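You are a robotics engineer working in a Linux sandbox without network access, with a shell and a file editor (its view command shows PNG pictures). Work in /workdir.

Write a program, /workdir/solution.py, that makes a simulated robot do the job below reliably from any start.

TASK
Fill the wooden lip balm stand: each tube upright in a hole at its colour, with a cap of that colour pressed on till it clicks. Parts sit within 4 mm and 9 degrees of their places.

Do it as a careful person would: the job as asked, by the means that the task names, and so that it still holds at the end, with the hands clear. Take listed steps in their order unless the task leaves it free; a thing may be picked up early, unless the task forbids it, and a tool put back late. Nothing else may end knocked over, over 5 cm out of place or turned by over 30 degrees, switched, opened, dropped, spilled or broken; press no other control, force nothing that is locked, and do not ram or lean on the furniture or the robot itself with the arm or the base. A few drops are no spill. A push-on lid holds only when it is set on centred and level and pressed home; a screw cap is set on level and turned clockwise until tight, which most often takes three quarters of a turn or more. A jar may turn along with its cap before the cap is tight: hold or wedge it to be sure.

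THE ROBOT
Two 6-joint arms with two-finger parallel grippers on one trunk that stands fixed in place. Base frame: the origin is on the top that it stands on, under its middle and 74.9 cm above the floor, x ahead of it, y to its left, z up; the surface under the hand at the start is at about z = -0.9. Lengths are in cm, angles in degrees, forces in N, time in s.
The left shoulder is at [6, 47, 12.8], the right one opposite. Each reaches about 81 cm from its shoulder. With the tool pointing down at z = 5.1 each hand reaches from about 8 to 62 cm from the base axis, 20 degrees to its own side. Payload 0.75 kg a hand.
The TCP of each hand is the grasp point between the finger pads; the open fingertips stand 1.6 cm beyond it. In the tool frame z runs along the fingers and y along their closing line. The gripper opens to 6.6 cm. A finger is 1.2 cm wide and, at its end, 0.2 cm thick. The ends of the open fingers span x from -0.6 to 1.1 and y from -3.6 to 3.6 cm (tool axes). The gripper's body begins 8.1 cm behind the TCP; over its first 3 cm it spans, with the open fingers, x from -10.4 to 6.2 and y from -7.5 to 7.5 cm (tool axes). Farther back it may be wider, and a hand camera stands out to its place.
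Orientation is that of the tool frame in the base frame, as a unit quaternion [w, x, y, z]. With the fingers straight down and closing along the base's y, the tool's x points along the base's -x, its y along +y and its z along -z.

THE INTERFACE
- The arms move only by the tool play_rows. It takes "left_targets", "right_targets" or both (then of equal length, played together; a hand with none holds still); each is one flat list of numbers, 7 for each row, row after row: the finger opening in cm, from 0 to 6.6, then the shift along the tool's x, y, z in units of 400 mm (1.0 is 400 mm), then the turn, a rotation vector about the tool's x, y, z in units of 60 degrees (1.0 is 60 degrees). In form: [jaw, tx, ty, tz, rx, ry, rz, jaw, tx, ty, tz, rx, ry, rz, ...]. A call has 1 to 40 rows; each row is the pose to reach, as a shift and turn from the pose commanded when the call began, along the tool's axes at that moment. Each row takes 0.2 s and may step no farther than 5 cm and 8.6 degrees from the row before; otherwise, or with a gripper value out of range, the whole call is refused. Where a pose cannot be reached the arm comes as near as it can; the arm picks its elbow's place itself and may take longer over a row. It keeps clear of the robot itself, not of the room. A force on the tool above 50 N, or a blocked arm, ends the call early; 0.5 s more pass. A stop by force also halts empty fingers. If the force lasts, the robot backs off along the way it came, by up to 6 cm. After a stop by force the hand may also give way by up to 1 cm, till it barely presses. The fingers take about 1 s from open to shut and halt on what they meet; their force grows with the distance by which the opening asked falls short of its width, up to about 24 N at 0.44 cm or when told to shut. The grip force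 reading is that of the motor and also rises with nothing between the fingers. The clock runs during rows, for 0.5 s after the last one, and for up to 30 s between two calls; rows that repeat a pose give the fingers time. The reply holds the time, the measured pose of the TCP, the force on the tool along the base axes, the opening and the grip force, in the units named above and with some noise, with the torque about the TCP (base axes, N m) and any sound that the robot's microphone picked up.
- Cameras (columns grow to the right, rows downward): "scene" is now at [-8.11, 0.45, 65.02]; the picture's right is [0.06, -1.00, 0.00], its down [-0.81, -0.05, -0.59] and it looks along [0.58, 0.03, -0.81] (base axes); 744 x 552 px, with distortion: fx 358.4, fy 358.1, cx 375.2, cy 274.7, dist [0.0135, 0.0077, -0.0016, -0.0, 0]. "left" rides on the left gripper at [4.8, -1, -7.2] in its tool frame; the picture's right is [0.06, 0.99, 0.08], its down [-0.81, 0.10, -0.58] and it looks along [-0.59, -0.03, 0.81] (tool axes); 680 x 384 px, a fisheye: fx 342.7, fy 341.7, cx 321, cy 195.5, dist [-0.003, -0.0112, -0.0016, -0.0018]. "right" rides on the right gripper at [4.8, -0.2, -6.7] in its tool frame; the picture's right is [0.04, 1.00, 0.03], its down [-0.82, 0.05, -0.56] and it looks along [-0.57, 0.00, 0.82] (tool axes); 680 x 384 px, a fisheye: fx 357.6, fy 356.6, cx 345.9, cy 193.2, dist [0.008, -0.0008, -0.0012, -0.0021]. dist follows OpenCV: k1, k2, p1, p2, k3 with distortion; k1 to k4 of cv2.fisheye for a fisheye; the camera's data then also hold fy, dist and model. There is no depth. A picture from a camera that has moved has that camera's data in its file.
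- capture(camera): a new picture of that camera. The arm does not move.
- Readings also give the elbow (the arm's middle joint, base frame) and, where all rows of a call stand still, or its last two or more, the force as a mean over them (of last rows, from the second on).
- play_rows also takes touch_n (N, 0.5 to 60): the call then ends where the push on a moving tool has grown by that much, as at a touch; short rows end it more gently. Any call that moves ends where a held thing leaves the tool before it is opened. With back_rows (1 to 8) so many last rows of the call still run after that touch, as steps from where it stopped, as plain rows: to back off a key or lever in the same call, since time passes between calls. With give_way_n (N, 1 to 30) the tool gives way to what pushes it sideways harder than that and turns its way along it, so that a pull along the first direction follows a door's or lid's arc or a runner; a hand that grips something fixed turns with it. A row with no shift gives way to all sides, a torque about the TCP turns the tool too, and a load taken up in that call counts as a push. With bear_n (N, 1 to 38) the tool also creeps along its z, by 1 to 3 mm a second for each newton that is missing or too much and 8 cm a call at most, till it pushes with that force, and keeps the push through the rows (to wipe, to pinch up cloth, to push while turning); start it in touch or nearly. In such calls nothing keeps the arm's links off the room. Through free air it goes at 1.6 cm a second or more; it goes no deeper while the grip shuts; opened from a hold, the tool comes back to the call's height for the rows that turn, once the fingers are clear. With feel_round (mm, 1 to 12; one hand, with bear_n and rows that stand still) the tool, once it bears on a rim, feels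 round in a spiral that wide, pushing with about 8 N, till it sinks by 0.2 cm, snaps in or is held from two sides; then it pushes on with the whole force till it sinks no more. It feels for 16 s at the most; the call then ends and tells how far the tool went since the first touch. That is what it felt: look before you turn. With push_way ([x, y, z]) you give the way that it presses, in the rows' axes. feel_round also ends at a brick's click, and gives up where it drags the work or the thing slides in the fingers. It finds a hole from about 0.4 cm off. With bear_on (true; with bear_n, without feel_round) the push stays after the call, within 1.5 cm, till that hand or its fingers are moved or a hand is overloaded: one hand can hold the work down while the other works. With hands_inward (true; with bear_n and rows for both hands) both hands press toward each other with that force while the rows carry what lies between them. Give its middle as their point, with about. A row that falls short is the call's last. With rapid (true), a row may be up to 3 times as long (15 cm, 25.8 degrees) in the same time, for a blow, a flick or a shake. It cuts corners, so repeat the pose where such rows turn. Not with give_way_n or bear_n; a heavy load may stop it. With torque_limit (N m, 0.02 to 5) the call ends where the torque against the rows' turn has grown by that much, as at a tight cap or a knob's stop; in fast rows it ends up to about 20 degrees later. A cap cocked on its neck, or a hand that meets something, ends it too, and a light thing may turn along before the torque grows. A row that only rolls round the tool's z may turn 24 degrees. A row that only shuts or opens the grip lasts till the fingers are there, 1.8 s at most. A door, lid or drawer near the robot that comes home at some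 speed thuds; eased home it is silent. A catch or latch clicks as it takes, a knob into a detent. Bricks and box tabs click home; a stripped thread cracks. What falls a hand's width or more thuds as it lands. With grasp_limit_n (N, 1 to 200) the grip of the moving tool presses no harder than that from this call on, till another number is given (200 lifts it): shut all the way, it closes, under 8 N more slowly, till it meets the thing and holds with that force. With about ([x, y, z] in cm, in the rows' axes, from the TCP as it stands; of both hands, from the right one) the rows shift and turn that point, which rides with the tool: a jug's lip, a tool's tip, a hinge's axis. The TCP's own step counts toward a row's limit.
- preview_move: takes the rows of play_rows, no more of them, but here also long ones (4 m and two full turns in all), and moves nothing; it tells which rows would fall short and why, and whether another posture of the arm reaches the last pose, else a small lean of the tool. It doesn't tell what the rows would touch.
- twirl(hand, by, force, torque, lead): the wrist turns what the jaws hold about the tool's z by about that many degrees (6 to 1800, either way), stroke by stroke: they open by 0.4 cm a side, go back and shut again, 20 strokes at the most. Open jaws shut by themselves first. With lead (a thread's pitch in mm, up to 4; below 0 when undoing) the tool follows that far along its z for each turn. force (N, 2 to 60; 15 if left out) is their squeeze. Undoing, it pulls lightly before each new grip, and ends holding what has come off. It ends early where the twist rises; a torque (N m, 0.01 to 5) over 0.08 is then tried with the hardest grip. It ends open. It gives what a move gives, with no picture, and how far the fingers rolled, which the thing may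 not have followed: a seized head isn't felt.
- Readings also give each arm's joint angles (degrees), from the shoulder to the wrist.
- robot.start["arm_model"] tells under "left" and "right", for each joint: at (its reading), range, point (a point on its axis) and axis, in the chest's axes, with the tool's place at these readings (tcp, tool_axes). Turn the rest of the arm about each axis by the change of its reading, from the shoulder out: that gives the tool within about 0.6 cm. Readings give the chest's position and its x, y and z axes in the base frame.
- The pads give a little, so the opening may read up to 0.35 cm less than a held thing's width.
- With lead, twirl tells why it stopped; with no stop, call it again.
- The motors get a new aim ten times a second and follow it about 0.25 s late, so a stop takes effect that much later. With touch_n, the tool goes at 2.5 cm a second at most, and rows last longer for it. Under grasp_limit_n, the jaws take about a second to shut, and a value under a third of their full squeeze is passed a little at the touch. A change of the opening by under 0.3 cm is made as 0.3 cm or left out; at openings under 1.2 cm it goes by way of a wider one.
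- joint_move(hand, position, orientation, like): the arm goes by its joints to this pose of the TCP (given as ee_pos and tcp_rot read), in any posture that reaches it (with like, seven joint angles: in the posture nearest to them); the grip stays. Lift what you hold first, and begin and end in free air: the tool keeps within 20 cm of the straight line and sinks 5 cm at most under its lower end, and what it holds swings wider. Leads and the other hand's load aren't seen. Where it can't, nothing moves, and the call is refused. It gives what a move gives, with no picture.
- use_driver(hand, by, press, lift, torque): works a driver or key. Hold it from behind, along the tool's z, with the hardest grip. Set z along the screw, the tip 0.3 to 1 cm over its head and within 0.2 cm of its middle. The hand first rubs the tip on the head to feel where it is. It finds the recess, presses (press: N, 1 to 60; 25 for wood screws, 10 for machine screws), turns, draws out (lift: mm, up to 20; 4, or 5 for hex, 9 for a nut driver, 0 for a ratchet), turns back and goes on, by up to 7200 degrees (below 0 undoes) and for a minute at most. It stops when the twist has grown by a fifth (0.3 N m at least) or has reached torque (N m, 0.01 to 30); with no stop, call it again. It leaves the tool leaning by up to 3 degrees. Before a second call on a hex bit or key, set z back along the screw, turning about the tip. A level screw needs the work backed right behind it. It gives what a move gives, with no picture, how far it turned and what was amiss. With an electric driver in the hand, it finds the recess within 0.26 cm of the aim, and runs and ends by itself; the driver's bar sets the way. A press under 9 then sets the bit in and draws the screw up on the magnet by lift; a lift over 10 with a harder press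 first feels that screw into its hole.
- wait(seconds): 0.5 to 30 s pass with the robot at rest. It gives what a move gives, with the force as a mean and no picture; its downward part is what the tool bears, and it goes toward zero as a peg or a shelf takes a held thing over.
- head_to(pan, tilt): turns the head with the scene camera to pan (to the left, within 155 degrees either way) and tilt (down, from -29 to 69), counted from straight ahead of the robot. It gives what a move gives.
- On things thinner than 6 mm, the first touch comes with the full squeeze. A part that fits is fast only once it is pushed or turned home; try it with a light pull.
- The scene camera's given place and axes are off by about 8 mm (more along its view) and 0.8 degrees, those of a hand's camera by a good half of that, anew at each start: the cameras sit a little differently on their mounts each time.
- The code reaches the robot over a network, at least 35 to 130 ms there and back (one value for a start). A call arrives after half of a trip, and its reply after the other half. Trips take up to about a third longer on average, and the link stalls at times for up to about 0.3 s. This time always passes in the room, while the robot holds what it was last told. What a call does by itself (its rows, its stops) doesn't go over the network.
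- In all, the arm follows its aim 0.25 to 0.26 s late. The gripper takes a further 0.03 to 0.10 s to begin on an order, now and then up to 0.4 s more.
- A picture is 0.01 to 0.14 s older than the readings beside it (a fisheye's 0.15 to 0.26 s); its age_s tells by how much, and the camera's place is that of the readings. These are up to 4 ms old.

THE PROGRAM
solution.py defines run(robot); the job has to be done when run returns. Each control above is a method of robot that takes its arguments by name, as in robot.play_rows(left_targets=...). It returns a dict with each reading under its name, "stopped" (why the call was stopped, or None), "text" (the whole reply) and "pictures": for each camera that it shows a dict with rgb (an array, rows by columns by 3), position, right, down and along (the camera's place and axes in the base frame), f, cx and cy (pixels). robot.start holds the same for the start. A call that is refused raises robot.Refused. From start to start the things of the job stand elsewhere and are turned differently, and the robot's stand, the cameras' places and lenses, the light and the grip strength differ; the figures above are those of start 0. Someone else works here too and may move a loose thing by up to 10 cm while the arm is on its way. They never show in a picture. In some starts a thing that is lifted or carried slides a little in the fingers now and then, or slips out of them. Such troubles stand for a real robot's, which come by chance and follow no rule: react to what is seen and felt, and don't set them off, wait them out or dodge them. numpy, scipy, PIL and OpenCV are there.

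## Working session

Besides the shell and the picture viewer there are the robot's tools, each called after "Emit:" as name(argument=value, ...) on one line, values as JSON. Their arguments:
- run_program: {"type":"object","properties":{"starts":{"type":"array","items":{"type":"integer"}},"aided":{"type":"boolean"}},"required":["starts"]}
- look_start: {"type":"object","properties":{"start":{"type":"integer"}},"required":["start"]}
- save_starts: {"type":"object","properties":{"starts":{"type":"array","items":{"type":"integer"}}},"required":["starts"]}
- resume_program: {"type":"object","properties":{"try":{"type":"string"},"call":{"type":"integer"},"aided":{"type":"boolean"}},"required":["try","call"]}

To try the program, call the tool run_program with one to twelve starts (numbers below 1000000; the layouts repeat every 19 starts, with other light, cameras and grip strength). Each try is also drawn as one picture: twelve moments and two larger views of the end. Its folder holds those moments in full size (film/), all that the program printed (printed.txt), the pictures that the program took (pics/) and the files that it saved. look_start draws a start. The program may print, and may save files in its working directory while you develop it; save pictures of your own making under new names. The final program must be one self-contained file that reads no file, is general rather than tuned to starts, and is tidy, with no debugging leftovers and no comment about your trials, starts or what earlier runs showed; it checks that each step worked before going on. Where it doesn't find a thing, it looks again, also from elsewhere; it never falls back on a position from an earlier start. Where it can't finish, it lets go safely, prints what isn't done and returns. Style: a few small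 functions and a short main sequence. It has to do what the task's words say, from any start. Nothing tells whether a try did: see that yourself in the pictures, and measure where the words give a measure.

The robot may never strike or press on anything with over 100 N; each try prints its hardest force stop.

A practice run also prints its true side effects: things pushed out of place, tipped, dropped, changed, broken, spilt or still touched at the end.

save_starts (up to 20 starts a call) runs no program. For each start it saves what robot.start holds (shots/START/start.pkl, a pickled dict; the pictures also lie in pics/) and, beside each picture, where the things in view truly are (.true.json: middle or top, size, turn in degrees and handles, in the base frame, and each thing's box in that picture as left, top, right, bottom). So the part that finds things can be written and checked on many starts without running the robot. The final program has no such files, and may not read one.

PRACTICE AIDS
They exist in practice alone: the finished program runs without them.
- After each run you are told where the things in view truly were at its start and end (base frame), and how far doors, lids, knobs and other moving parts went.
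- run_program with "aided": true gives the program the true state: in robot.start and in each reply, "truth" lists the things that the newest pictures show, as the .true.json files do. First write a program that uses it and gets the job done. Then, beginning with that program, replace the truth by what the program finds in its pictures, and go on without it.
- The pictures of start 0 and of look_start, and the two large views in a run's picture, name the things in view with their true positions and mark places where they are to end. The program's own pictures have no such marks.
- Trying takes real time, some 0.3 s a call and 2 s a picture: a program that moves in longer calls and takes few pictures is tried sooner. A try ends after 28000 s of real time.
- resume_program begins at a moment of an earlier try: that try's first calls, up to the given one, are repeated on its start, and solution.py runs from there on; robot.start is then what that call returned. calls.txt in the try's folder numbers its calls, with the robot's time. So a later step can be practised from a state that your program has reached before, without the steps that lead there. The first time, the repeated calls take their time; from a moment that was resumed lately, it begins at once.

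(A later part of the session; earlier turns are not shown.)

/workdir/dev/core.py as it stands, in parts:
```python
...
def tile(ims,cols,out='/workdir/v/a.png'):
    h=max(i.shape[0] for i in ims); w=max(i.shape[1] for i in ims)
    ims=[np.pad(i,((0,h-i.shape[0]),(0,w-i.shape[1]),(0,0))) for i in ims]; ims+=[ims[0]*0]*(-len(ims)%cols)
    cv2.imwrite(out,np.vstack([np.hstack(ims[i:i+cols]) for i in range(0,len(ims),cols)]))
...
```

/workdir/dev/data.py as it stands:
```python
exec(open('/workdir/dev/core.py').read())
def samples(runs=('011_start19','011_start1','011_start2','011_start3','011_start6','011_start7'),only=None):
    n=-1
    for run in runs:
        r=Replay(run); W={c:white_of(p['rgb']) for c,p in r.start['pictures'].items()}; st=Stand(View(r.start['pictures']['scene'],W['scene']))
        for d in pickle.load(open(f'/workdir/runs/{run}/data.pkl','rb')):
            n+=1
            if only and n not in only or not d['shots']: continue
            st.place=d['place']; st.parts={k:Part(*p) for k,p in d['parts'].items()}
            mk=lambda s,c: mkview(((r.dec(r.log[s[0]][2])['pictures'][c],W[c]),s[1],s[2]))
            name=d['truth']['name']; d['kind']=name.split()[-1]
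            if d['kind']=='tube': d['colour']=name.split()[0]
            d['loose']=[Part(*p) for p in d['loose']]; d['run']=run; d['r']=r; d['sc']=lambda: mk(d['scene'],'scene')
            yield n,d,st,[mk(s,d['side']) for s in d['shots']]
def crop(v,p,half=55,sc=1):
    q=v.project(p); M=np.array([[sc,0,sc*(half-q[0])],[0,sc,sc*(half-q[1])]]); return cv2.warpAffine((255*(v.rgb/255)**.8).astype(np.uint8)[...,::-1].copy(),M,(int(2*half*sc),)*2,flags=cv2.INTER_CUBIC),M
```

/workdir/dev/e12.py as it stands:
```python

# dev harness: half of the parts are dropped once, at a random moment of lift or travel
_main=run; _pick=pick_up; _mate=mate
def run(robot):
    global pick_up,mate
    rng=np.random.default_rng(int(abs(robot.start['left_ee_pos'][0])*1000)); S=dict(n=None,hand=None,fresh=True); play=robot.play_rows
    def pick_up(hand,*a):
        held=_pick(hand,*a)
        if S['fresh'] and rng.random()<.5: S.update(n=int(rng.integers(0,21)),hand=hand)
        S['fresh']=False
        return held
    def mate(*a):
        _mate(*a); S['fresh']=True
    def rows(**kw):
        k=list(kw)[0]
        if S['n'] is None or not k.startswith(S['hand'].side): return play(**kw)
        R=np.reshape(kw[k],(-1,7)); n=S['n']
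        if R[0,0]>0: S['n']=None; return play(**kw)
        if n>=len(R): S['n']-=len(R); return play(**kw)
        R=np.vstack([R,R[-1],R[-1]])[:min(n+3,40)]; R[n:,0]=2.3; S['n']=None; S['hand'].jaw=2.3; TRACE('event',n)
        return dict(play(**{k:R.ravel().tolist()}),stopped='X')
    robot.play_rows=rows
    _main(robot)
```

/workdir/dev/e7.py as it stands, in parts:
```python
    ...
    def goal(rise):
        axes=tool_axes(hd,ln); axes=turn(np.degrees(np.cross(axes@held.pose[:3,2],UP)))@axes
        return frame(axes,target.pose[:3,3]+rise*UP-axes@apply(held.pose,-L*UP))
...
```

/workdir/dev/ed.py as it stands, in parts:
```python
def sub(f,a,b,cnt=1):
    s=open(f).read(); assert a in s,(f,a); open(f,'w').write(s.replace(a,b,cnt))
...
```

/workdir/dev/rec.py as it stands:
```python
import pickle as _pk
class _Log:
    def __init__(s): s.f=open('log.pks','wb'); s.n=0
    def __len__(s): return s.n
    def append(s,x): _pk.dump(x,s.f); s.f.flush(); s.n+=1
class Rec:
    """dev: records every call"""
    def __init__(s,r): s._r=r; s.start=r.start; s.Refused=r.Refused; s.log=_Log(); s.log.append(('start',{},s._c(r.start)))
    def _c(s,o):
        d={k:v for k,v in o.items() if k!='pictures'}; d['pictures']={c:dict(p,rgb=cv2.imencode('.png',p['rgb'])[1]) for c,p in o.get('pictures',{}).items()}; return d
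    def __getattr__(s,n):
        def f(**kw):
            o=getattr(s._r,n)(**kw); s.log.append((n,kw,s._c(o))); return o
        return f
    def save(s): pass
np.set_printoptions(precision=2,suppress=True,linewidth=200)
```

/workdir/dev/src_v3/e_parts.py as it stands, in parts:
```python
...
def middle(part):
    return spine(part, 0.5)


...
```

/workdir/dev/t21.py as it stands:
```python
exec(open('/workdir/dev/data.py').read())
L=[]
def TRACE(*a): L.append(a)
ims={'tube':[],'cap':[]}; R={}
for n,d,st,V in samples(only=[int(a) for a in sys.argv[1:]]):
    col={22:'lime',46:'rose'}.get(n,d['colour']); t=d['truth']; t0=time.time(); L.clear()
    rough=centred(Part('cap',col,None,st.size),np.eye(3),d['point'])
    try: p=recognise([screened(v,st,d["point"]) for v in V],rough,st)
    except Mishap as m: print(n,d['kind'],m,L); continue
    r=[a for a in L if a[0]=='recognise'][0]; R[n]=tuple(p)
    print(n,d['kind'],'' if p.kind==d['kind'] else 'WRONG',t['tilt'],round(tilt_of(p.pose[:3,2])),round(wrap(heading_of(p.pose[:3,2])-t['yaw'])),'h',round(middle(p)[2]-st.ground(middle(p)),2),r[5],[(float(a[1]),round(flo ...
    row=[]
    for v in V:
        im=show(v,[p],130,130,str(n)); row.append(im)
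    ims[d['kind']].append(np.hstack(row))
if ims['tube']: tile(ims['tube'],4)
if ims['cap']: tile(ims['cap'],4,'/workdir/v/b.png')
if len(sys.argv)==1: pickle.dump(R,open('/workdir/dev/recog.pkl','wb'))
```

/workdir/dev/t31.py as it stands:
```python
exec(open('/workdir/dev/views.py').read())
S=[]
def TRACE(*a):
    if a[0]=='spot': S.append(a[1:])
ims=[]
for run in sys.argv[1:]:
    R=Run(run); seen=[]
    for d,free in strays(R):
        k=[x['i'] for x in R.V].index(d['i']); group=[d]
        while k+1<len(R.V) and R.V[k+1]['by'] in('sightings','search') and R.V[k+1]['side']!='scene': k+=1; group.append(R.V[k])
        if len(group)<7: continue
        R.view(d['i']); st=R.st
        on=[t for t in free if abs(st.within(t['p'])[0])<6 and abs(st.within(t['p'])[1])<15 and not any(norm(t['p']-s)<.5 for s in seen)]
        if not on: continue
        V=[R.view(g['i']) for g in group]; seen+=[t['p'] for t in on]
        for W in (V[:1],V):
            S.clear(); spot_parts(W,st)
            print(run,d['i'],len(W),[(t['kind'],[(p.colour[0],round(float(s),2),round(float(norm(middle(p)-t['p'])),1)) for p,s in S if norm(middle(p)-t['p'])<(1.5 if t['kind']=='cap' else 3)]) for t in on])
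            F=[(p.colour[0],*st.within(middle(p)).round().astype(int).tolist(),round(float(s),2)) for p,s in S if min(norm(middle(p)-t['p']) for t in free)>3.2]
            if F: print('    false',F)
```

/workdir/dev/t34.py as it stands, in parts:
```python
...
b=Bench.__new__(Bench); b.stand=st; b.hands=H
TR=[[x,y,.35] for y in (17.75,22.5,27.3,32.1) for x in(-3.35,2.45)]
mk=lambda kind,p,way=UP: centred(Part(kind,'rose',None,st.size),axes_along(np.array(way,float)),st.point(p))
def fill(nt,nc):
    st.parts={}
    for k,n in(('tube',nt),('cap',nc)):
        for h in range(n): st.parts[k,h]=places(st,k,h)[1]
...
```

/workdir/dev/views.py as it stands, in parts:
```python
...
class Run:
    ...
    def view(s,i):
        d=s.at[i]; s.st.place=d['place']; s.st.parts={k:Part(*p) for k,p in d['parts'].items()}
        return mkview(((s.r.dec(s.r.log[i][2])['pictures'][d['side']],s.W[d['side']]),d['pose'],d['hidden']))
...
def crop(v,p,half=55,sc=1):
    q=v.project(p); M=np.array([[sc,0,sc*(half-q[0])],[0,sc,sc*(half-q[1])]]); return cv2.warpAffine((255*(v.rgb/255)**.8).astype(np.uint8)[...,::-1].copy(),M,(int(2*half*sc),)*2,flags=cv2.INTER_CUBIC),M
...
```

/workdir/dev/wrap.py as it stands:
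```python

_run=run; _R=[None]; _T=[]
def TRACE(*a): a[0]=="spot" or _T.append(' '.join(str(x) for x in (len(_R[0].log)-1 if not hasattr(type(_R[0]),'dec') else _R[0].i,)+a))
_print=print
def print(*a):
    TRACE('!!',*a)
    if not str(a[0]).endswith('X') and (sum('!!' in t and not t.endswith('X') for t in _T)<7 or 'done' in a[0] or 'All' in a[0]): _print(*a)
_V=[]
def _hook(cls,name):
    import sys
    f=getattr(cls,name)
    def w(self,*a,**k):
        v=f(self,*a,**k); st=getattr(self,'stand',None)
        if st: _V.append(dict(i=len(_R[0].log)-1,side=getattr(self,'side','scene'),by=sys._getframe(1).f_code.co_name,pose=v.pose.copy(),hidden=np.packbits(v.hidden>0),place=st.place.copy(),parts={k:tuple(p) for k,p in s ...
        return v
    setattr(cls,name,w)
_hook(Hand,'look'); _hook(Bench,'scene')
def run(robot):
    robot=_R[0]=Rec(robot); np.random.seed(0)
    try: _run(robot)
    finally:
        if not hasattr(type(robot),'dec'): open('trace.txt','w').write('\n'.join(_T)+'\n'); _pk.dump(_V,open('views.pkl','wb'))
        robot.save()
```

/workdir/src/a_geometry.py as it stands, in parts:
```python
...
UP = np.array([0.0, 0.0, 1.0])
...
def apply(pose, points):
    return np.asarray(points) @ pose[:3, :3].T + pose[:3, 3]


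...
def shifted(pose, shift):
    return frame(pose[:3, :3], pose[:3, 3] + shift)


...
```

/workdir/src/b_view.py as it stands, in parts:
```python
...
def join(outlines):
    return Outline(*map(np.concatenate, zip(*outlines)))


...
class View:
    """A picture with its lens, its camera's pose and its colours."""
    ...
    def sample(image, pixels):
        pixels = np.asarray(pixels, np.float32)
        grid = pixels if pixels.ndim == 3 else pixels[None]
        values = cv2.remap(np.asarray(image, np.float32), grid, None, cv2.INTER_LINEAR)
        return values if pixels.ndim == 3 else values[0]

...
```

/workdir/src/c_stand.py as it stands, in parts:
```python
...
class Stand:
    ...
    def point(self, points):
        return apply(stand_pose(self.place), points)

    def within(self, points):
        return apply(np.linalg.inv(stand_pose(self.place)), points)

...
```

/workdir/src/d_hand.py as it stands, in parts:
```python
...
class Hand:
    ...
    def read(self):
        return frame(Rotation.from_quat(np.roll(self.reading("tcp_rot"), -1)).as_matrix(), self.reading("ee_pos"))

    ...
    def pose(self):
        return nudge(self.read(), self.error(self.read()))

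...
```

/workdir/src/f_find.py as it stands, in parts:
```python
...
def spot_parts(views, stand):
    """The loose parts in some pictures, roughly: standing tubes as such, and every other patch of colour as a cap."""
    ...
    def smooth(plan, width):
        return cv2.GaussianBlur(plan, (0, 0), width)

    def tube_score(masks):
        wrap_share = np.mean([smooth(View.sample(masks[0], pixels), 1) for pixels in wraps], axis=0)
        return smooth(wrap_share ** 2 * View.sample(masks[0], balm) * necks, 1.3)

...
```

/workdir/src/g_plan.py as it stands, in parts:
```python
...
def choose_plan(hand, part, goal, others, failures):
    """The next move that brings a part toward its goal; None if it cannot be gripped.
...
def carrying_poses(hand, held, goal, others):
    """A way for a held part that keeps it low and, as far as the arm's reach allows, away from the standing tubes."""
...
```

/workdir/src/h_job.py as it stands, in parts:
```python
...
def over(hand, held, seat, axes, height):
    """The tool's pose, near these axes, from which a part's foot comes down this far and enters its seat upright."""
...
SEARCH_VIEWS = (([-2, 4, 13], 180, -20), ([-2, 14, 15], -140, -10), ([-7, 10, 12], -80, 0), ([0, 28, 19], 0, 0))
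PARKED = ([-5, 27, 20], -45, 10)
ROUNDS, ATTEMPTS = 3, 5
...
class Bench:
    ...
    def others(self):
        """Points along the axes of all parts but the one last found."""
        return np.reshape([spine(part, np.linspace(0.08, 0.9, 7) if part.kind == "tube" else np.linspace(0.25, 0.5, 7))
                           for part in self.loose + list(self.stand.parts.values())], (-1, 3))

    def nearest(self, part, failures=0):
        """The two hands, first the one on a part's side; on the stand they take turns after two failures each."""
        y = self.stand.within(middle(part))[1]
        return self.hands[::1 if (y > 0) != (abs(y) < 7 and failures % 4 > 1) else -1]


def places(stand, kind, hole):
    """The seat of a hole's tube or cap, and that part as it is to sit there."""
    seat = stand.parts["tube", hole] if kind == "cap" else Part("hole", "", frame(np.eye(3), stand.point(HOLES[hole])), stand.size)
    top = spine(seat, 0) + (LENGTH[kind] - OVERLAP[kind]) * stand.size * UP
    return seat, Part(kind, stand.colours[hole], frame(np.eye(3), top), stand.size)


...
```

```bash
cd /workdir && cat > dev/t36.py <<'EOF'
__name__='x'
exec(open('/workdir/dev/t34.py').read())
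def go(p,hole):
    hand=b.nearest(p,0)[0]; others=b.others(); seat,goal=places(st,p.kind,hole); plan=choose_plan(hand,p,goal.pose,others,0)
    pk=shifted(p.pose@plan.pick,2.5*UP); hand.pose=lambda: pk
    held=p._replace(pose=np.linalg.inv(p.pose@plan.pick)@p.pose,sunk=False)
    t0=time.time(); end=over(hand,held,seat,plan.put[:3,:3],1.7); P=carrying_poses(hand,held,end,others)
    W=st.within(np.array([apply(q,middle(held)) for q in P]))
    return f"n{len(P)} {time.time()-t0:.1f}s z{W[0,2]:.1f} end{W[-1,2]:.1f} strain{max(map(hand.arm.strain,P)):.1f} "+' '.join(f"{x:.0f},{y:.0f}" for x,y,_ in W[::2])
for h in range(8):
    fill(h,0); b.loose=[mk('tube',q) for k,q in enumerate(TR) if k!=7-h and k<8-h]; print('tube',h,go(mk('tube',TR[7-h]),h))
for h in range(8):
    fill(8,h); b.loose=[]; print('cap',h,go(mk('cap',[rng.uniform(-8,14),rng.uniform(-36,-12),-2.3]),h))
EOF
python3 dev/t36.py
```

```text
289 [33.19 -0.62  3.5   6.59  0.99]
tube 0 n21 0.0s z4.8 end4.8 strain0.0 2,32 6,32 7,29 7,25 6,22 6,18 6,15 5,12 2,10 -1,8 -2,7
tube 1 n23 0.0s z4.8 end4.8 strain0.0 -3,32 0,32 4,32 6,32 6,28 6,25 6,21 6,18 7,14 6,11 3,8 2,7
tube 2 n23 0.0s z4.8 end4.8 strain0.1 2,27 6,27 6,24 6,21 6,17 6,13 6,10 6,6 6,3 3,2 -1,2 -2,2
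tube 3 n24 0.0s z4.8 end4.8 strain0.0 -3,27 0,27 4,27 7,27 6,23 6,19 6,16 6,12 6,9 6,5 6,2 2,2
tube 4 n23 0.0s z4.8 end4.8 strain0.1 2,22 6,22 6,19 6,16 6,12 6,9 6,5 7,1 7,-2 3,-2 -1,-2 -2,-2
tube 5 n24 0.0s z4.8 end4.8 strain0.1 -3,22 0,22 4,22 7,22 6,18 7,15 7,11 6,8 6,4 7,1 6,-2 2,-2
tube 6 n22 0.0s z4.8 end4.8 strain1.1 2,18 5,15 6,12 6,9 6,5 7,2 6,-2 6,-5 5,-7 1,-7 -2,-7
tube 7 n22 0.0s z4.8 end4.8 strain0.1 -3,18 -0,16 3,14 6,13 6,10 6,6 6,3 6,-1 6,-4 6,-7 2,-7
cap 0 n22 0.0s z7.3 end6.8 strain0.0 3,-13 -0,-13 -4,-13 -8,-13 -8,-10 -8,-6 -8,-2 -8,1 -7,5 -6,7 -2,7
cap 1 n22 0.0s z7.3 end6.8 strain0.2 -5,-13 -1,-13 2,-13 6,-13 6,-10 6,-7 6,-3 6,0 6,4 6,7 2,7
cap 2 n24 0.0s z7.3 end6.8 strain0.0 -1,-26 -5,-26 -8,-25 -8,-21 -8,-18 -8,-14 -8,-11 -8,-7 -8,-3 -8,0 -6,2 -2,2
cap 3 n21 0.0s z7.3 end6.8 strain0.1 10,-26 10,-23 9,-19 9,-16 8,-12 8,-9 8,-6 7,-2 7,1 4,2 2,2
cap 4 n25 0.0s z7.3 end6.8 strain0.0 4,-35 3,-32 2,-29 1,-25 -1,-22 -2,-19 -3,-16 -4,-12 -5,-9 -6,-6 -7,-2 -4,-2 -2,-2
cap 5 n16 0.0s z7.3 end6.8 strain0.0 9,-23 8,-20 8,-16 8,-12 7,-9 7,-5 6,-2 2,-2
cap 6 n8 0.0s z7.3 end6.8 strain0.0 -1,-17 -1,-14 -2,-10 -2,-7
cap 7 n13 0.0s z7.3 end6.8 strain0.0 -1,-25 -1,-22 -0,-19 1,-15 1,-12 2,-9 2,-7
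```

View /workdir/start0/pics/000_scene.png

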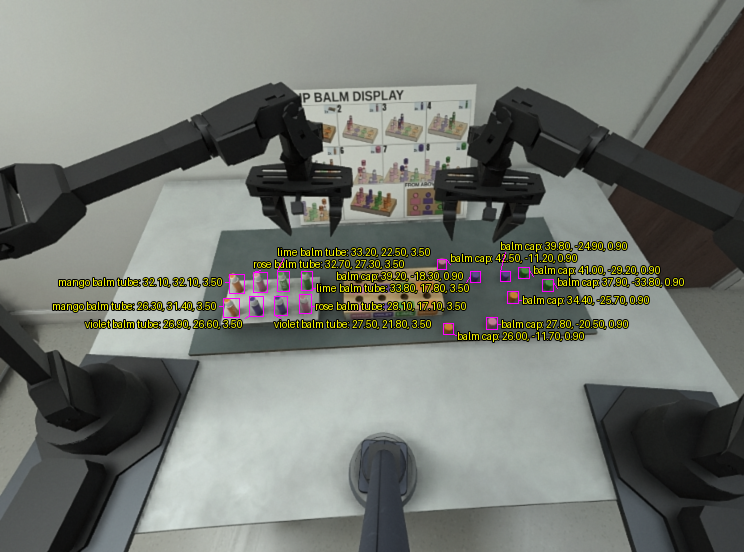

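```bash
cd /workdir && ls shots | tr '\n' ' '; cat > dev/t37.py <<'EOF'
exec(open('/workdir/dev/views.py').read())
S=[]
def TRACE(*a):
    if a[0]=='spot': S.append(a[1:])
ims=[]
for dd in sorted(glob.glob('/workdir/runs/01[234]_start*/views.pkl')):
    run=dd.split('/')[-2]; R=Run(run); sc=[d for d in R.V if d['side']=='scene']; v=R.view(sc[1]['i']); S.clear(); spot_parts([v],R.st)
    print(run,' '.join(f"{p.colour[0].upper() if p.kind=='tube' else p.colour[0]}{s:.2f}" for p,s in S))
    ims.append(crop(v,R.st.point([0,25,0]),55,3)[0])
tile(ims[-12:],4)
EOF
python3 dev/t37.py
```

```text
0 1 2 3 4 5 6 7 013_start25 R0.39 R0.21 r0.51 r0.50 V0.48 V0.43 v0.53 v0.53 L0.55 L0.50 l0.56 l0.56 M0.63 M0.55 m0.54 m0.54
013_start38 R0.56 R0.48 r0.52 r0.51 V0.54 V0.53 v0.54 v0.53 L0.72 L0.67 l0.54 l0.57 M0.63 M0.62 m0.54 m0.54
013_start41 R0.49 R0.43 r0.52 r0.49 V0.52 V0.51 v0.46 v0.50 L0.75 L0.74 l0.58 l0.57 M0.71 M0.63 m0.55 m0.55
013_start43 R0.50 R0.44 r0.52 r0.49 V0.51 V0.46 v0.54 v0.53 L0.75 L0.71 l0.57 l0.52 M0.64 M0.62 m0.55 m0.54
013_start44 R0.40 R0.24 r0.51 r0.50 V0.39 V0.39 v0.50 v0.49 L0.61 L0.55 l0.57 l0.56 M0.66 M0.54 m0.54 m0.52
013_start45 R0.50 R0.41 r0.53 r0.52 V0.57 V0.56 v0.52 v0.52 L0.65 L0.62 l0.56 l0.55 M0.63 M0.60 m0.55 m0.53
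014_start58 R0.62 R0.28 r0.45 r0.50 V0.48 V0.43 v0.51 v0.50 L0.76 L0.73 l0.57 l0.57 M0.68 M0.64 m0.56 m0.54
014_start59 R0.55 R0.48 r0.53 r0.51 V0.47 V0.47 v0.51 v0.51 L0.66 L0.64 l0.56 l0.55 M0.61 M0.53 m0.54 m0.54
014_start60 R0.45 R0.39 r0.53 r0.50 V0.56 V0.53 v0.46 v0.49 L0.73 L0.72 l0.58 l0.57 M0.69 M0.62 m0.55 m0.54
014_start61 R0.27 r0.54 r0.54 r0.37 V0.51 V0.46 v0.54 v0.53 L0.66 L0.64 l0.58 l0.58 M0.63 M0.60 m0.56 m0.54
014_start62 R0.52 R0.50 r0.52 r0.49 V0.54 V0.49 v0.52 v0.52 L0.71 L0.70 l0.56 l0.49 M0.63 M0.62 m0.54 m0.50
014_start63 R0.45 R0.32 r0.51 r0.50 V0.48 V0.48 v0.52 v0.52 L0.63 L0.60 l0.56 l0.56 M0.69 M0.59 m0.54 m0.53
014_start77 R0.57 r0.46 r0.51 r0.37 V0.57 V0.50 v0.54 v0.53 L0.69 L0.62 l0.58 l0.58 M0.65 M0.60 m0.54 m0.53
014_start78 R0.55 R0.44 r0.51 r0.51 V0.55 V0.50 v0.53 v0.52 L0.76 L0.72 l0.56 l0.56 M0.72 M0.69 m0.55 m0.55
014_start79 R0.50 R0.23 r0.52 r0.50 V0.48 V0.48 v0.46 v0.51 L0.71 L0.68 l0.58 l0.57 M0.61 M0.54 m0.55 m0.55
```

View /workdir/v/a.png

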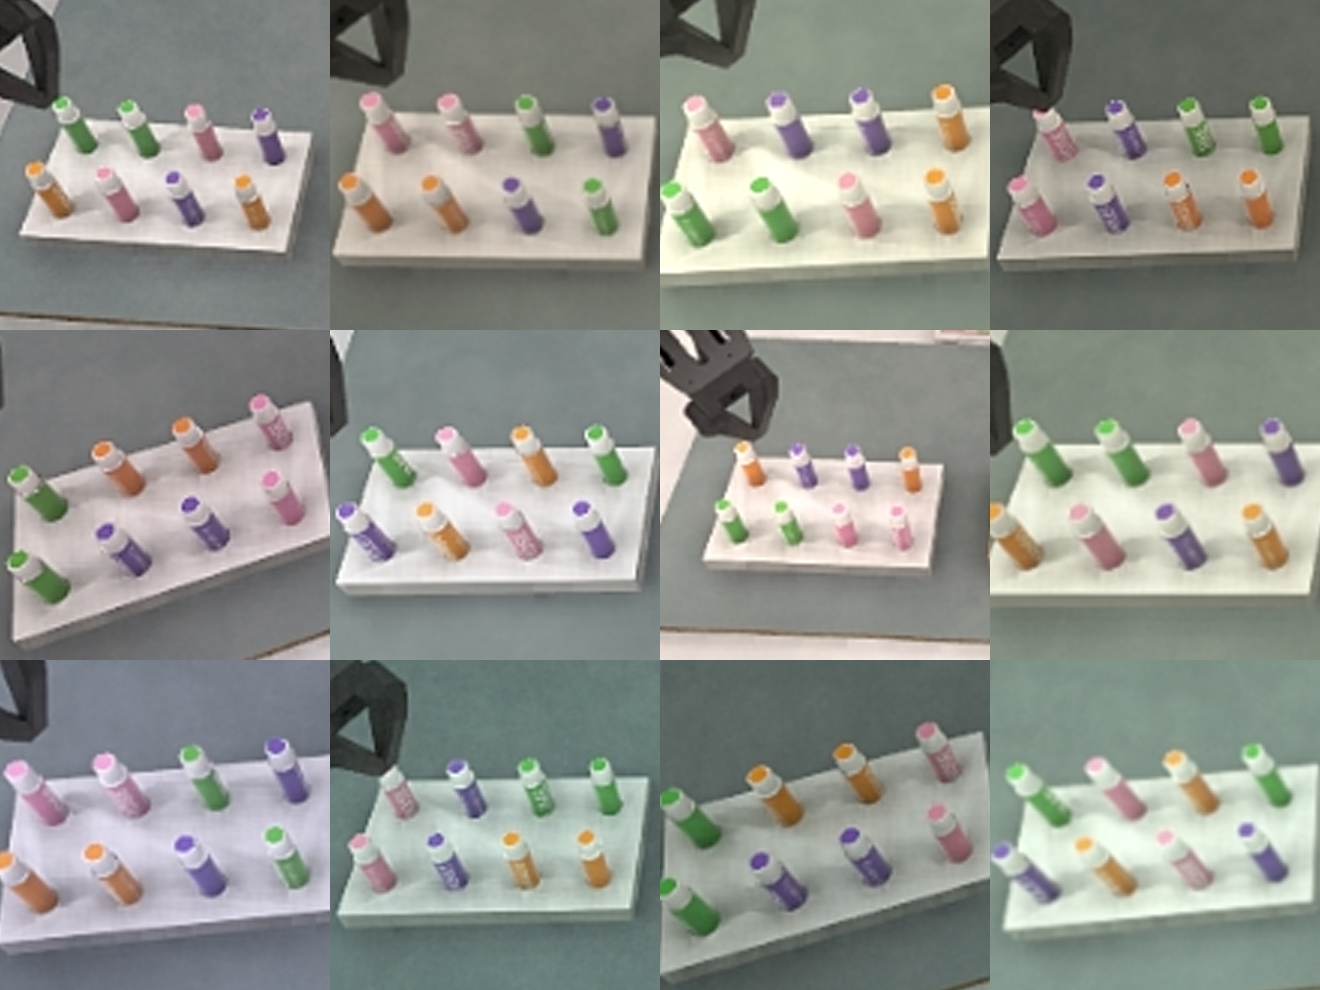

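```bash
cd /workdir && python3 - <<'EOF'
exec(open('dev/ed.py').read())
sub('src/h_job.py','PARKED = ([-5, 27, 20], -45, 10)','PARKED = ([-3, 33, 21], -45, 10)')
sub('src/f_find.py','''        wrap_share = np.mean([smooth(View.sample(masks[0], pixels), 1) for pixels in wraps], axis=0)
        return smooth(wrap_share ** 2 * View.sample(masks[0], balm) * necks, 1.3)''','''        mask = cv2.dilate(masks[0], None)
        wrap_share = np.mean([smooth(View.sample(mask, pixels), 1) for pixels in wraps], axis=0)
        return smooth(wrap_share ** 2 * View.sample(mask, balm) * necks, 1.3) - 0.15''')
EOF
python3 dev/t37.py; python3 dev/t31.py 013_start25 013_start38 013_start41 013_start43 014_start58 014_start61 014_start77 2>&1 | tail -50
```

```text
013_start25 R0.57 R0.39 r0.51 r0.50 V0.66 V0.63 v0.53 v0.53 L0.69 L0.67 l0.56 l0.56 M0.73 M0.68 m0.54 m0.54
013_start38 R0.70 R0.69 r0.52 r0.51 V0.71 V0.71 v0.54 v0.53 L0.77 L0.74 l0.54 l0.57 M0.74 M0.62 m0.54 m0.54
013_start41 R0.71 R0.68 r0.52 r0.49 V0.72 V0.68 v0.46 v0.50 L0.78 L0.78 l0.58 l0.57 M0.76 M0.74 m0.55 m0.55
013_start43 R0.69 R0.66 r0.52 r0.49 V0.70 V0.69 v0.54 v0.53 L0.78 L0.78 l0.57 l0.52 M0.73 M0.69 m0.55 m0.54
013_start44 R0.58 R0.48 r0.51 r0.50 V0.59 V0.56 v0.50 v0.49 L0.73 L0.68 l0.57 l0.56 M0.74 M0.63 m0.54 m0.52
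013_start45 R0.64 R0.64 r0.53 r0.52 V0.70 V0.67 v0.52 v0.52 L0.73 L0.71 l0.56 l0.55 M0.71 M0.68 m0.55 m0.53
014_start58 R0.73 R0.56 r0.45 r0.50 V0.68 V0.63 v0.51 v0.50 L0.77 L0.75 l0.57 l0.57 M0.73 M0.72 m0.56 m0.54
014_start59 R0.68 R0.66 r0.53 r0.51 V0.63 V0.63 v0.51 v0.51 L0.74 L0.71 l0.56 l0.55 M0.69 M0.66 m0.54 m0.54
014_start60 R0.62 R0.57 r0.53 r0.50 V0.71 V0.68 v0.46 v0.49 L0.76 L0.75 l0.58 l0.57 M0.74 M0.73 m0.55 m0.54
014_start61 R0.61 R0.49 r0.54 r0.54 V0.73 V0.70 v0.54 v0.53 L0.76 L0.74 l0.58 l0.58 M0.76 M0.72 m0.56 m0.54
014_start62 R0.69 R0.67 r0.52 r0.49 V0.69 V0.64 v0.52 v0.52 L0.76 L0.74 l0.56 l0.49 M0.72 M0.71 m0.54 m0.50
014_start63 R0.60 R0.54 r0.51 r0.50 V0.64 V0.64 v0.52 v0.52 L0.72 L0.69 l0.56 l0.56 M0.74 M0.69 m0.54 m0.53
014_start77 R0.71 r0.46 r0.51 r0.37 V0.72 V0.65 v0.54 v0.53 L0.74 L0.72 l0.58 l0.58 M0.72 M0.70 m0.54 m0.53
014_start78 R0.67 R0.65 r0.51 r0.51 V0.66 V0.64 v0.53 v0.52 L0.76 L0.73 l0.56 l0.56 M0.74 M0.73 m0.55 m0.55
014_start79 R0.67 R0.51 r0.52 r0.50 V0.67 V0.65 v0.46 v0.51 L0.75 L0.75 l0.58 l0.57 M0.73 M0.70 m0.55 m0.55
013_start25 1108 1 [(np.str_('cap'), []), (np.str_('cap'), [('v', 0.52, 0.3)])]
013_start25 1108 9 [(np.str_('cap'), [('r', 1.7, 0.7), ('v', 0.42, 1.2)]), (np.str_('cap'), [('v', 3.42, 0.3)])]
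013_start25 1354 1 [(np.str_('cap'), [('v', 0.23, 0.2)])]
013_start25 1354 9 [(np.str_('cap'), [('v', 0.49, 0.6)])]
013_start25 1578 1 [(np.str_('cap'), [])]
013_start25 1578 8 [(np.str_('cap'), [('r', 0.82, 1.5), ('l', 1.6, 0.5)])]
013_start38 650 1 [(np.str_('tube'), [])]
013_start38 650 9 [(np.str_('tube'), [('l', 1.02, 2.7), ('m', 2.23, 1.7), ('m', 0.22, 1.2)])]
013_start38 1012 1 [(np.str_('cap'), [('v', 0.24, 0.2)])]
013_start38 1012 9 [(np.str_('cap'), [('v', 0.45, 0.5)])]
013_start38 1585 1 [(np.str_('cap'), [])]
013_start38 1585 9 [(np.str_('cap'), [('v', 0.33, 1.3), ('m', 2.99, 0.3)])]
013_start41 784 1 [(np.str_('tube'), [('m', 0.27, 0.5)])]
013_start41 784 7 [(np.str_('tube'), [('m', 1.78, 0.3)])]
013_start41 1445 1 [(np.str_('cap'), [])]
013_start41 1445 9 [(np.str_('cap'), [('l', 1.79, 0.4)])]
013_start41 1668 1 [(np.str_('cap'), [])]
013_start41 1668 9 [(np.str_('cap'), [('r', 0.22, 1.4), ('m', 1.61, 0.1)])]
013_start43 678 1 [(np.str_('tube'), [])]
013_start43 678 9 [(np.str_('tube'), [('m', 0.76, 2.3), ('m', 0.48, 2.1)])]
    false [('l', 0, -3, 1, 0.39)]
013_start43 1399 1 [(np.str_('cap'), [])]
013_start43 1399 9 [(np.str_('cap'), [('r', 1.37, 0.4), ('v', 2.1, 0.4)])]
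    false [('l', 0, -3, 1, 0.32)]
013_start43 1652 1 [(np.str_('cap'), [])]
    false [('l', 9, -3, -2, 0.26)]
013_start43 1652 9 [(np.str_('cap'), [])]
    false [('l', 3, -9, 1, 0.66), ('l', 9, -13, -2, 0.58), ('l', -2, -17, -2, 0.57), ('l', 0, -3, 1, 0.39), ('l', 9, -3, -2, 0.26)]
013_start43 1829 1 [(np.str_('cap'), [('l', 0.37, 0.6)])]
013_start43 1829 9 [(np.str_('cap'), [('l', 2.46, 0.4)])]
014_start61 379 1 [(np.str_('cap'), [('m', 0.55, 0.2)])]
014_start61 379 9 [(np.str_('cap'), [('m', 2.38, 0.2)])]
014_start77 594 1 [(np.str_('tube'), []), (np.str_('tube'), []), (np.str_('tube'), []), (np.str_('tube'), []), (np.str_('tube'), [])]
    false [('r', 10, 14, 0, 0.42), ('r', 9, 11, -2, 0.49), ('r', 1, -29, -2, 0.46), ('r', 2, -32, -2, 0.51), ('r', 11, 16, -2, 0.34), ('v', 6, 13, 0, 0.31), ('v', 6, 16, 0, 0.31), ('v', 9, 20, -2, 0.49), ('l', -6, -12, -2, 0.57), ('l', 3, 18, -1, 0.54), ('l', 7, 23, -2, 0.54), ('l', 3, 5, 1, 0.48), ('m', -1, 26, 0, 0.81), ('m', -1, 14, 0, 0.73), ('m', -5, 18, 0, 0.66), ('m', 7, -16, -2, 0.54), ('m', -6, -19, -2, 0.53), ('m', -4, 23, -1, 0.37), ('m', 6, 20, -2, 0.35), ('m', 3, 25, -1, 0.33)]
014_start77 594 9 [(np.str_('tube'), []), (np.str_('tube'), []), (np.str_('tube'), []), (np.str_('tube'), []), (np.str_('tube'), [])]
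    false [('r', 10, 14, 0, 0.42), ('r', 1, -32, -2, 3.59), ('r', 1, -29, -2, 2.25), ('r', 10, 20, -2, 1.47), ('r', 8, 16, -2, 1.37), ('r', 8, 11, -2, 1.27), ('v', 6, 13, 0, 0.31), ('v', 6, 16, 0, 0.31), ('v', -3, -23, -2, 3.9), ('v', 6, 24, -2, 1.23), ('v', 3, 16, -1, 1.15), ('v', 9, 20, -2, 1.13), ('l', 6, 5, -2, 5.06), ('l', -6, -12, -2, 3.51), ('l', 3, 18, -1, 1.27), ('l', -1, 22, -1, 0.81), ('m', -1, 26, 0, 0.81), ('m', -1, 14, 0, 0.73), ('m', -5, 18, 0, 0.66), ('m', 7, -15, -2, 4.58), ('m', 6, 9, -2, 2.95), ('m', -6, -19, -2, 2.44), ('m', 9, 14, -2, 1.97), ('m', 3, 13, -2, 1.91)]
014_start77 958 1 [(np.str_('tube'), [('v', 0.5, 2.6)]), (np.str_('tube'), [('r', 0.56, 2.8)]), (np.str_('tube'), []), (np.str_('tube'), []), (np.str_('tube'), []), (np.str_('tube'), [('m', 0.66, 2.3)])]
    false [('r', 3, -8, 0, 0.6), ('r', 9, -26, 0, 0.31), ('r', -8, -29, 0, 0.18), ('r', -3, -32, -2, 0.48), ('r', -5, -28, -2, 0.45), ('r', 7, -9, -2, 0.36), ('r', 18, -46, -3, 0.34), ('v', -8, -28, 0, 0.26), ('v', 7, -4, -2, 0.45), ('v', 7, -26, -2, 0.36), ('v', -1, -45, -3, 0.31), ('l', -5, -44, 0, 0.66), ('l', -8, -36, -2, 0.49), ('l', 16, -14, -2, 0.49), ('l', -10, -32, -2, 0.47), ('l', 5, -27, -2, 0.42), ('l', 7, 2, -2, 0.4), ('m', -10, -38, 0, 0.69), ('m', 13, -15, 0, 0.55), ('m', -4, -28, 0, 0.38), ('m', -8, -31, 0, 0.32), ('m', -3, -36, -2, 0.54), ('m', -6, -31, -2, 0.46), ('m', -7, -40, -2, 0.46), ('m', -10, -34, -2, 0.45), ('m', 2, -26, -2, 0.41)]
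014_start77 958 9 [(np.str_('tube'), [('r', 2.71, 2.6), ('v', 0.5, 2.6), ('v', 2.99, 2.6)]), (np.str_('tube'), [('r', 1.56, 2.2), ('v', 2.21, 2.8)]), (np.str_('tube'), [('v', 1.52, 1.9), ('l', 1.53, 2.6)]), (np.str_('tube'), [('r', 1.88, 2.6), ('v', 2.21, 2.5)]), (np.str_('tube'), []), (np.str_('tube'), [('m', 0.66, 2.3)])]
    false [('r', 3, -8, 0, 0.6), ('r', 9, -26, 0, 0.31), ('r', -8, -29, 0, 0.18), ('r', -6, -29, -2, 2.14), ('r', 5, -6, 1, 1.24), ('v', -8, -28, 0, 0.26), ('v', 4, -1, 1, 2.03), ('v', -10, -38, -2, 0.51), ('l', -5, -44, 0, 0.66), ('l', -10, -32, -2, 1.79), ('l', 16, -14, -2, 1.77), ('l', 4, 5, 1, 1.51), ('l', 4, 2, 1, 1.38), ('m', -10, -38, 0, 0.69), ('m', 13, -15, 0, 0.55), ('m', -4, -28, 0, 0.38), ('m', -8, -31, 0, 0.32), ('m', -14, -36, -3, 1.94), ('m', 3, -27, -2, 1.74), ('m', -5, -31, -2, 1.47), ('m', -11, -34, -2, 1.27), ('m', -8, 8, -2, 1.19)]
014_start77 1743 1 [(np.str_('tube'), [('r', 0.19, 2.8)])]
    false [('r', 4, -8, 0, 0.68), ('r', -1, -9, 0, 0.28), ('r', -7, -30, 0, 0.21), ('r', 8, -8, -2, 0.51), ('r', -3, -32, -2, 0.48), ('r', -5, -28, -2, 0.48), ('r', 0, -8, 1, 0.38), ('r', 19, -45, -3, 0.36), ('v', -9, -28, 0, 0.18), ('v', 7, -3, -2, 0.43), ('v', -1, -3, 1, 0.42), ('v', 8, -26, -2, 0.36), ('v', -1, -45, -3, 0.26), ('l', -5, -44, 0, 0.61), ('l', -8, -36, -2, 0.5), ('l', 17, -14, -2, 0.49), ('l', -10, -32, -2, 0.49), ('l', 6, -27, -2, 0.43), ('l', 6, 2, -2, 0.37), ('m', -9, -38, 0, 0.72), ('m', 13, -14, 0, 0.5), ('m', -3, -28, 0, 0.38), ('m', -6, -30, 0, 0.26), ('m', -5, -38, -2, 0.47), ('m', -10, -34, -2, 0.44), ('m', -8, -33, -2, 0.49), ('m', 2, -25, -2, 0.4), ('m', 4, -29, -2, 0.37)]
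014_start77 1743 9 [(np.str_('tube'), [('r', 0.19, 2.8), ('v', 2.16, 2.6)])]
    false [('r', 4, -8, 0, 0.68), ('r', -1, -9, 0, 0.28), ('r', -7, -30, 0, 0.21), ('r', -5, -29, -2, 1.62), ('r', 5, -6, 1, 1.12), ('r', 1, -8, 1, 1.06), ('r', -2, -32, -2, 1.06), ('v', -9, -28, 0, 0.18), ('v', 4, -1, 1, 2.33), ('v', -10, -38, -2, 0.6), ('l', -5, -44, 0, 0.61), ('l', -10, -32, -2, 1.98), ('l', 16, -14, -2, 1.75), ('l', 4, 3, 1, 1.38), ('l', -8, -35, -2, 1.19), ('m', -9, -38, 0, 0.72), ('m', 13, -14, 0, 0.5), ('m', -3, -28, 0, 0.38), ('m', -6, -30, 0, 0.26), ('m', -10, -34, -2, 1.96), ('m', -14, -36, -3, 1.9), ('m', 3, -27, -2, 1.76), ('m', -6, 8, -2, 1.72), ('m', -6, -39, -2, 1.07)]
```

```bash
cd /workdir && python3 dev/t21.py 2>&1 | awk '{print}' | cut -c1-70 | paste - - | head -40; sed -i 's/rng.integers(0,21)/rng.integers(0,25)/' dev/e12.py; cat src/*.py dev/e12.py dev/rec.py dev/wrap.py > solution.py; python3 -c "import solution"
```

```text
0 tube  90 91 -91 h 0.69 0.94 [] 2.0	1 tube  0 0 25 h 3.28 0.8 [] 2.1
2 tube  90 90 -91 h 0.73 0.97 [] 2.1	3 cap  0 0 28 h 0.85 0.95 [] 2.1
4 cap  180 178 -151 h 0.88 0.85 [] 2.1	5 tube  90 91 89 h 0.66 0.93 [] 2.0
6 tube  90 91 90 h 0.7 0.96 [] 2.0	7 cap  90 89 -91 h 0.83 0.94 [] 2.1
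8 cap  0 1 173 h 0.84 0.97 [] 2.1	9 tube  90 90 89 h 0.91 0.9 [] 2.0
10 cap  90 89 -90 h 0.84 0.84 [] 2.1	11 cap  0 0 -24 h 0.91 0.92 [] 2.1
12 tube  90 89 90 h 0.87 0.88 [] 2.1	13 tube  90 90 90 h 0.73 0.93 [] 2.2
14 tube  90 90 -89 h 0.88 0.8 [] 2.2	15 tube  90 90 91 h 0.78 0.98 [] 2.3
16 cap  90 90 -90 h 0.81 0.94 [] 2.4	17 cap  90 90 92 h 0.83 0.95 [] 2.3
18 tube  90 91 -89 h 0.88 0.87 [] 2.4	19 cap  90 89 91 h 0.83 0.95 [] 2.3
20 cap  180 178 -1 h 0.86 0.95 [] 2.3	21 tube  110 111 -63 h 1.53 0.94 [] 2.3
22 cap  90 89 -90 h 0.82 0.86 [] 2.3	23 cap  90 89 91 h 0.82 0.93 [] 2.3
24 cap  180 179 -132 h 0.93 0.92 [] 2.3	25 tube  90 91 -89 h 0.79 0.93 [] 2.5
26 tube  90 90 -89 h 0.66 0.98 [] 2.4	27 tube  90 91 91 h 0.66 0.96 [] 2.5
28 tube  90 90 90 h 0.78 0.86 [] 2.4	29 tube  0 0 120 h 3.1 0.87 [] 2.5
30 tube  90 90 89 h 0.66 0.93 [] 2.4	31 tube  90 91 89 h 0.86 0.89 [] 2.4
32 tube  90 91 -90 h 0.71 0.92 [] 2.4	33 cap  61 61 -92 h 0.49 0.88 [] 2.4
34 cap  90 89 -89 h 0.84 0.95 [] 2.3	35 cap  90 88 90 h 0.79 0.95 [] 2.4
36 cap  90 89 -90 h 0.83 0.97 [] 2.5	37 tube  90 91 90 h 0.71 0.8 [] 2.4
38 cap  180 179 -113 h 0.98 0.9 [] 2.4	40 tube  90 90 90 h 0.72 0.94 [] 2.3
41 tube  90 90 -90 h 0.76 0.89 [] 2.3	42 tube  0 1 -177 h 3.44 0.83 [] 2.2
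43 tube  90 91 90 h 0.7 0.95 [] 2.3	44 cap  88 85 -84 h 0.89 0.88 [] 2.4
45 tube  0 0 -9 h 3.33 0.84 [] 2.4	46 cap  90 91 91 h 0.74 0.94 [] 2.4
47 cap  90 89 91 h 0.8 0.95 [] 2.5	48 cap  90 92 -91 h 0.9 0.91 [] 2.4
49 tube  90 91 90 h 0.82 0.88 [] 2.3	50 tube  90 91 -90 h 0.75 0.84 [] 2.4
51 cap  0 1 -106 h 0.87 0.96 [] 2.3	52 cap  90 89 -90 h 0.76 0.97 [] 2.4
53 tube  90 91 90 h 0.78 0.91 [] 2.3	54 tube  90 90 91 h 0.76 0.93 [] 2.3
55 tube  90 91 90 h 0.73 0.96 [] 2.5	56 tube  90 91 91 h 0.89 0.73 [] 2.4
57 tube  90 91 -89 h 0.88 0.87 [] 2.4	
```

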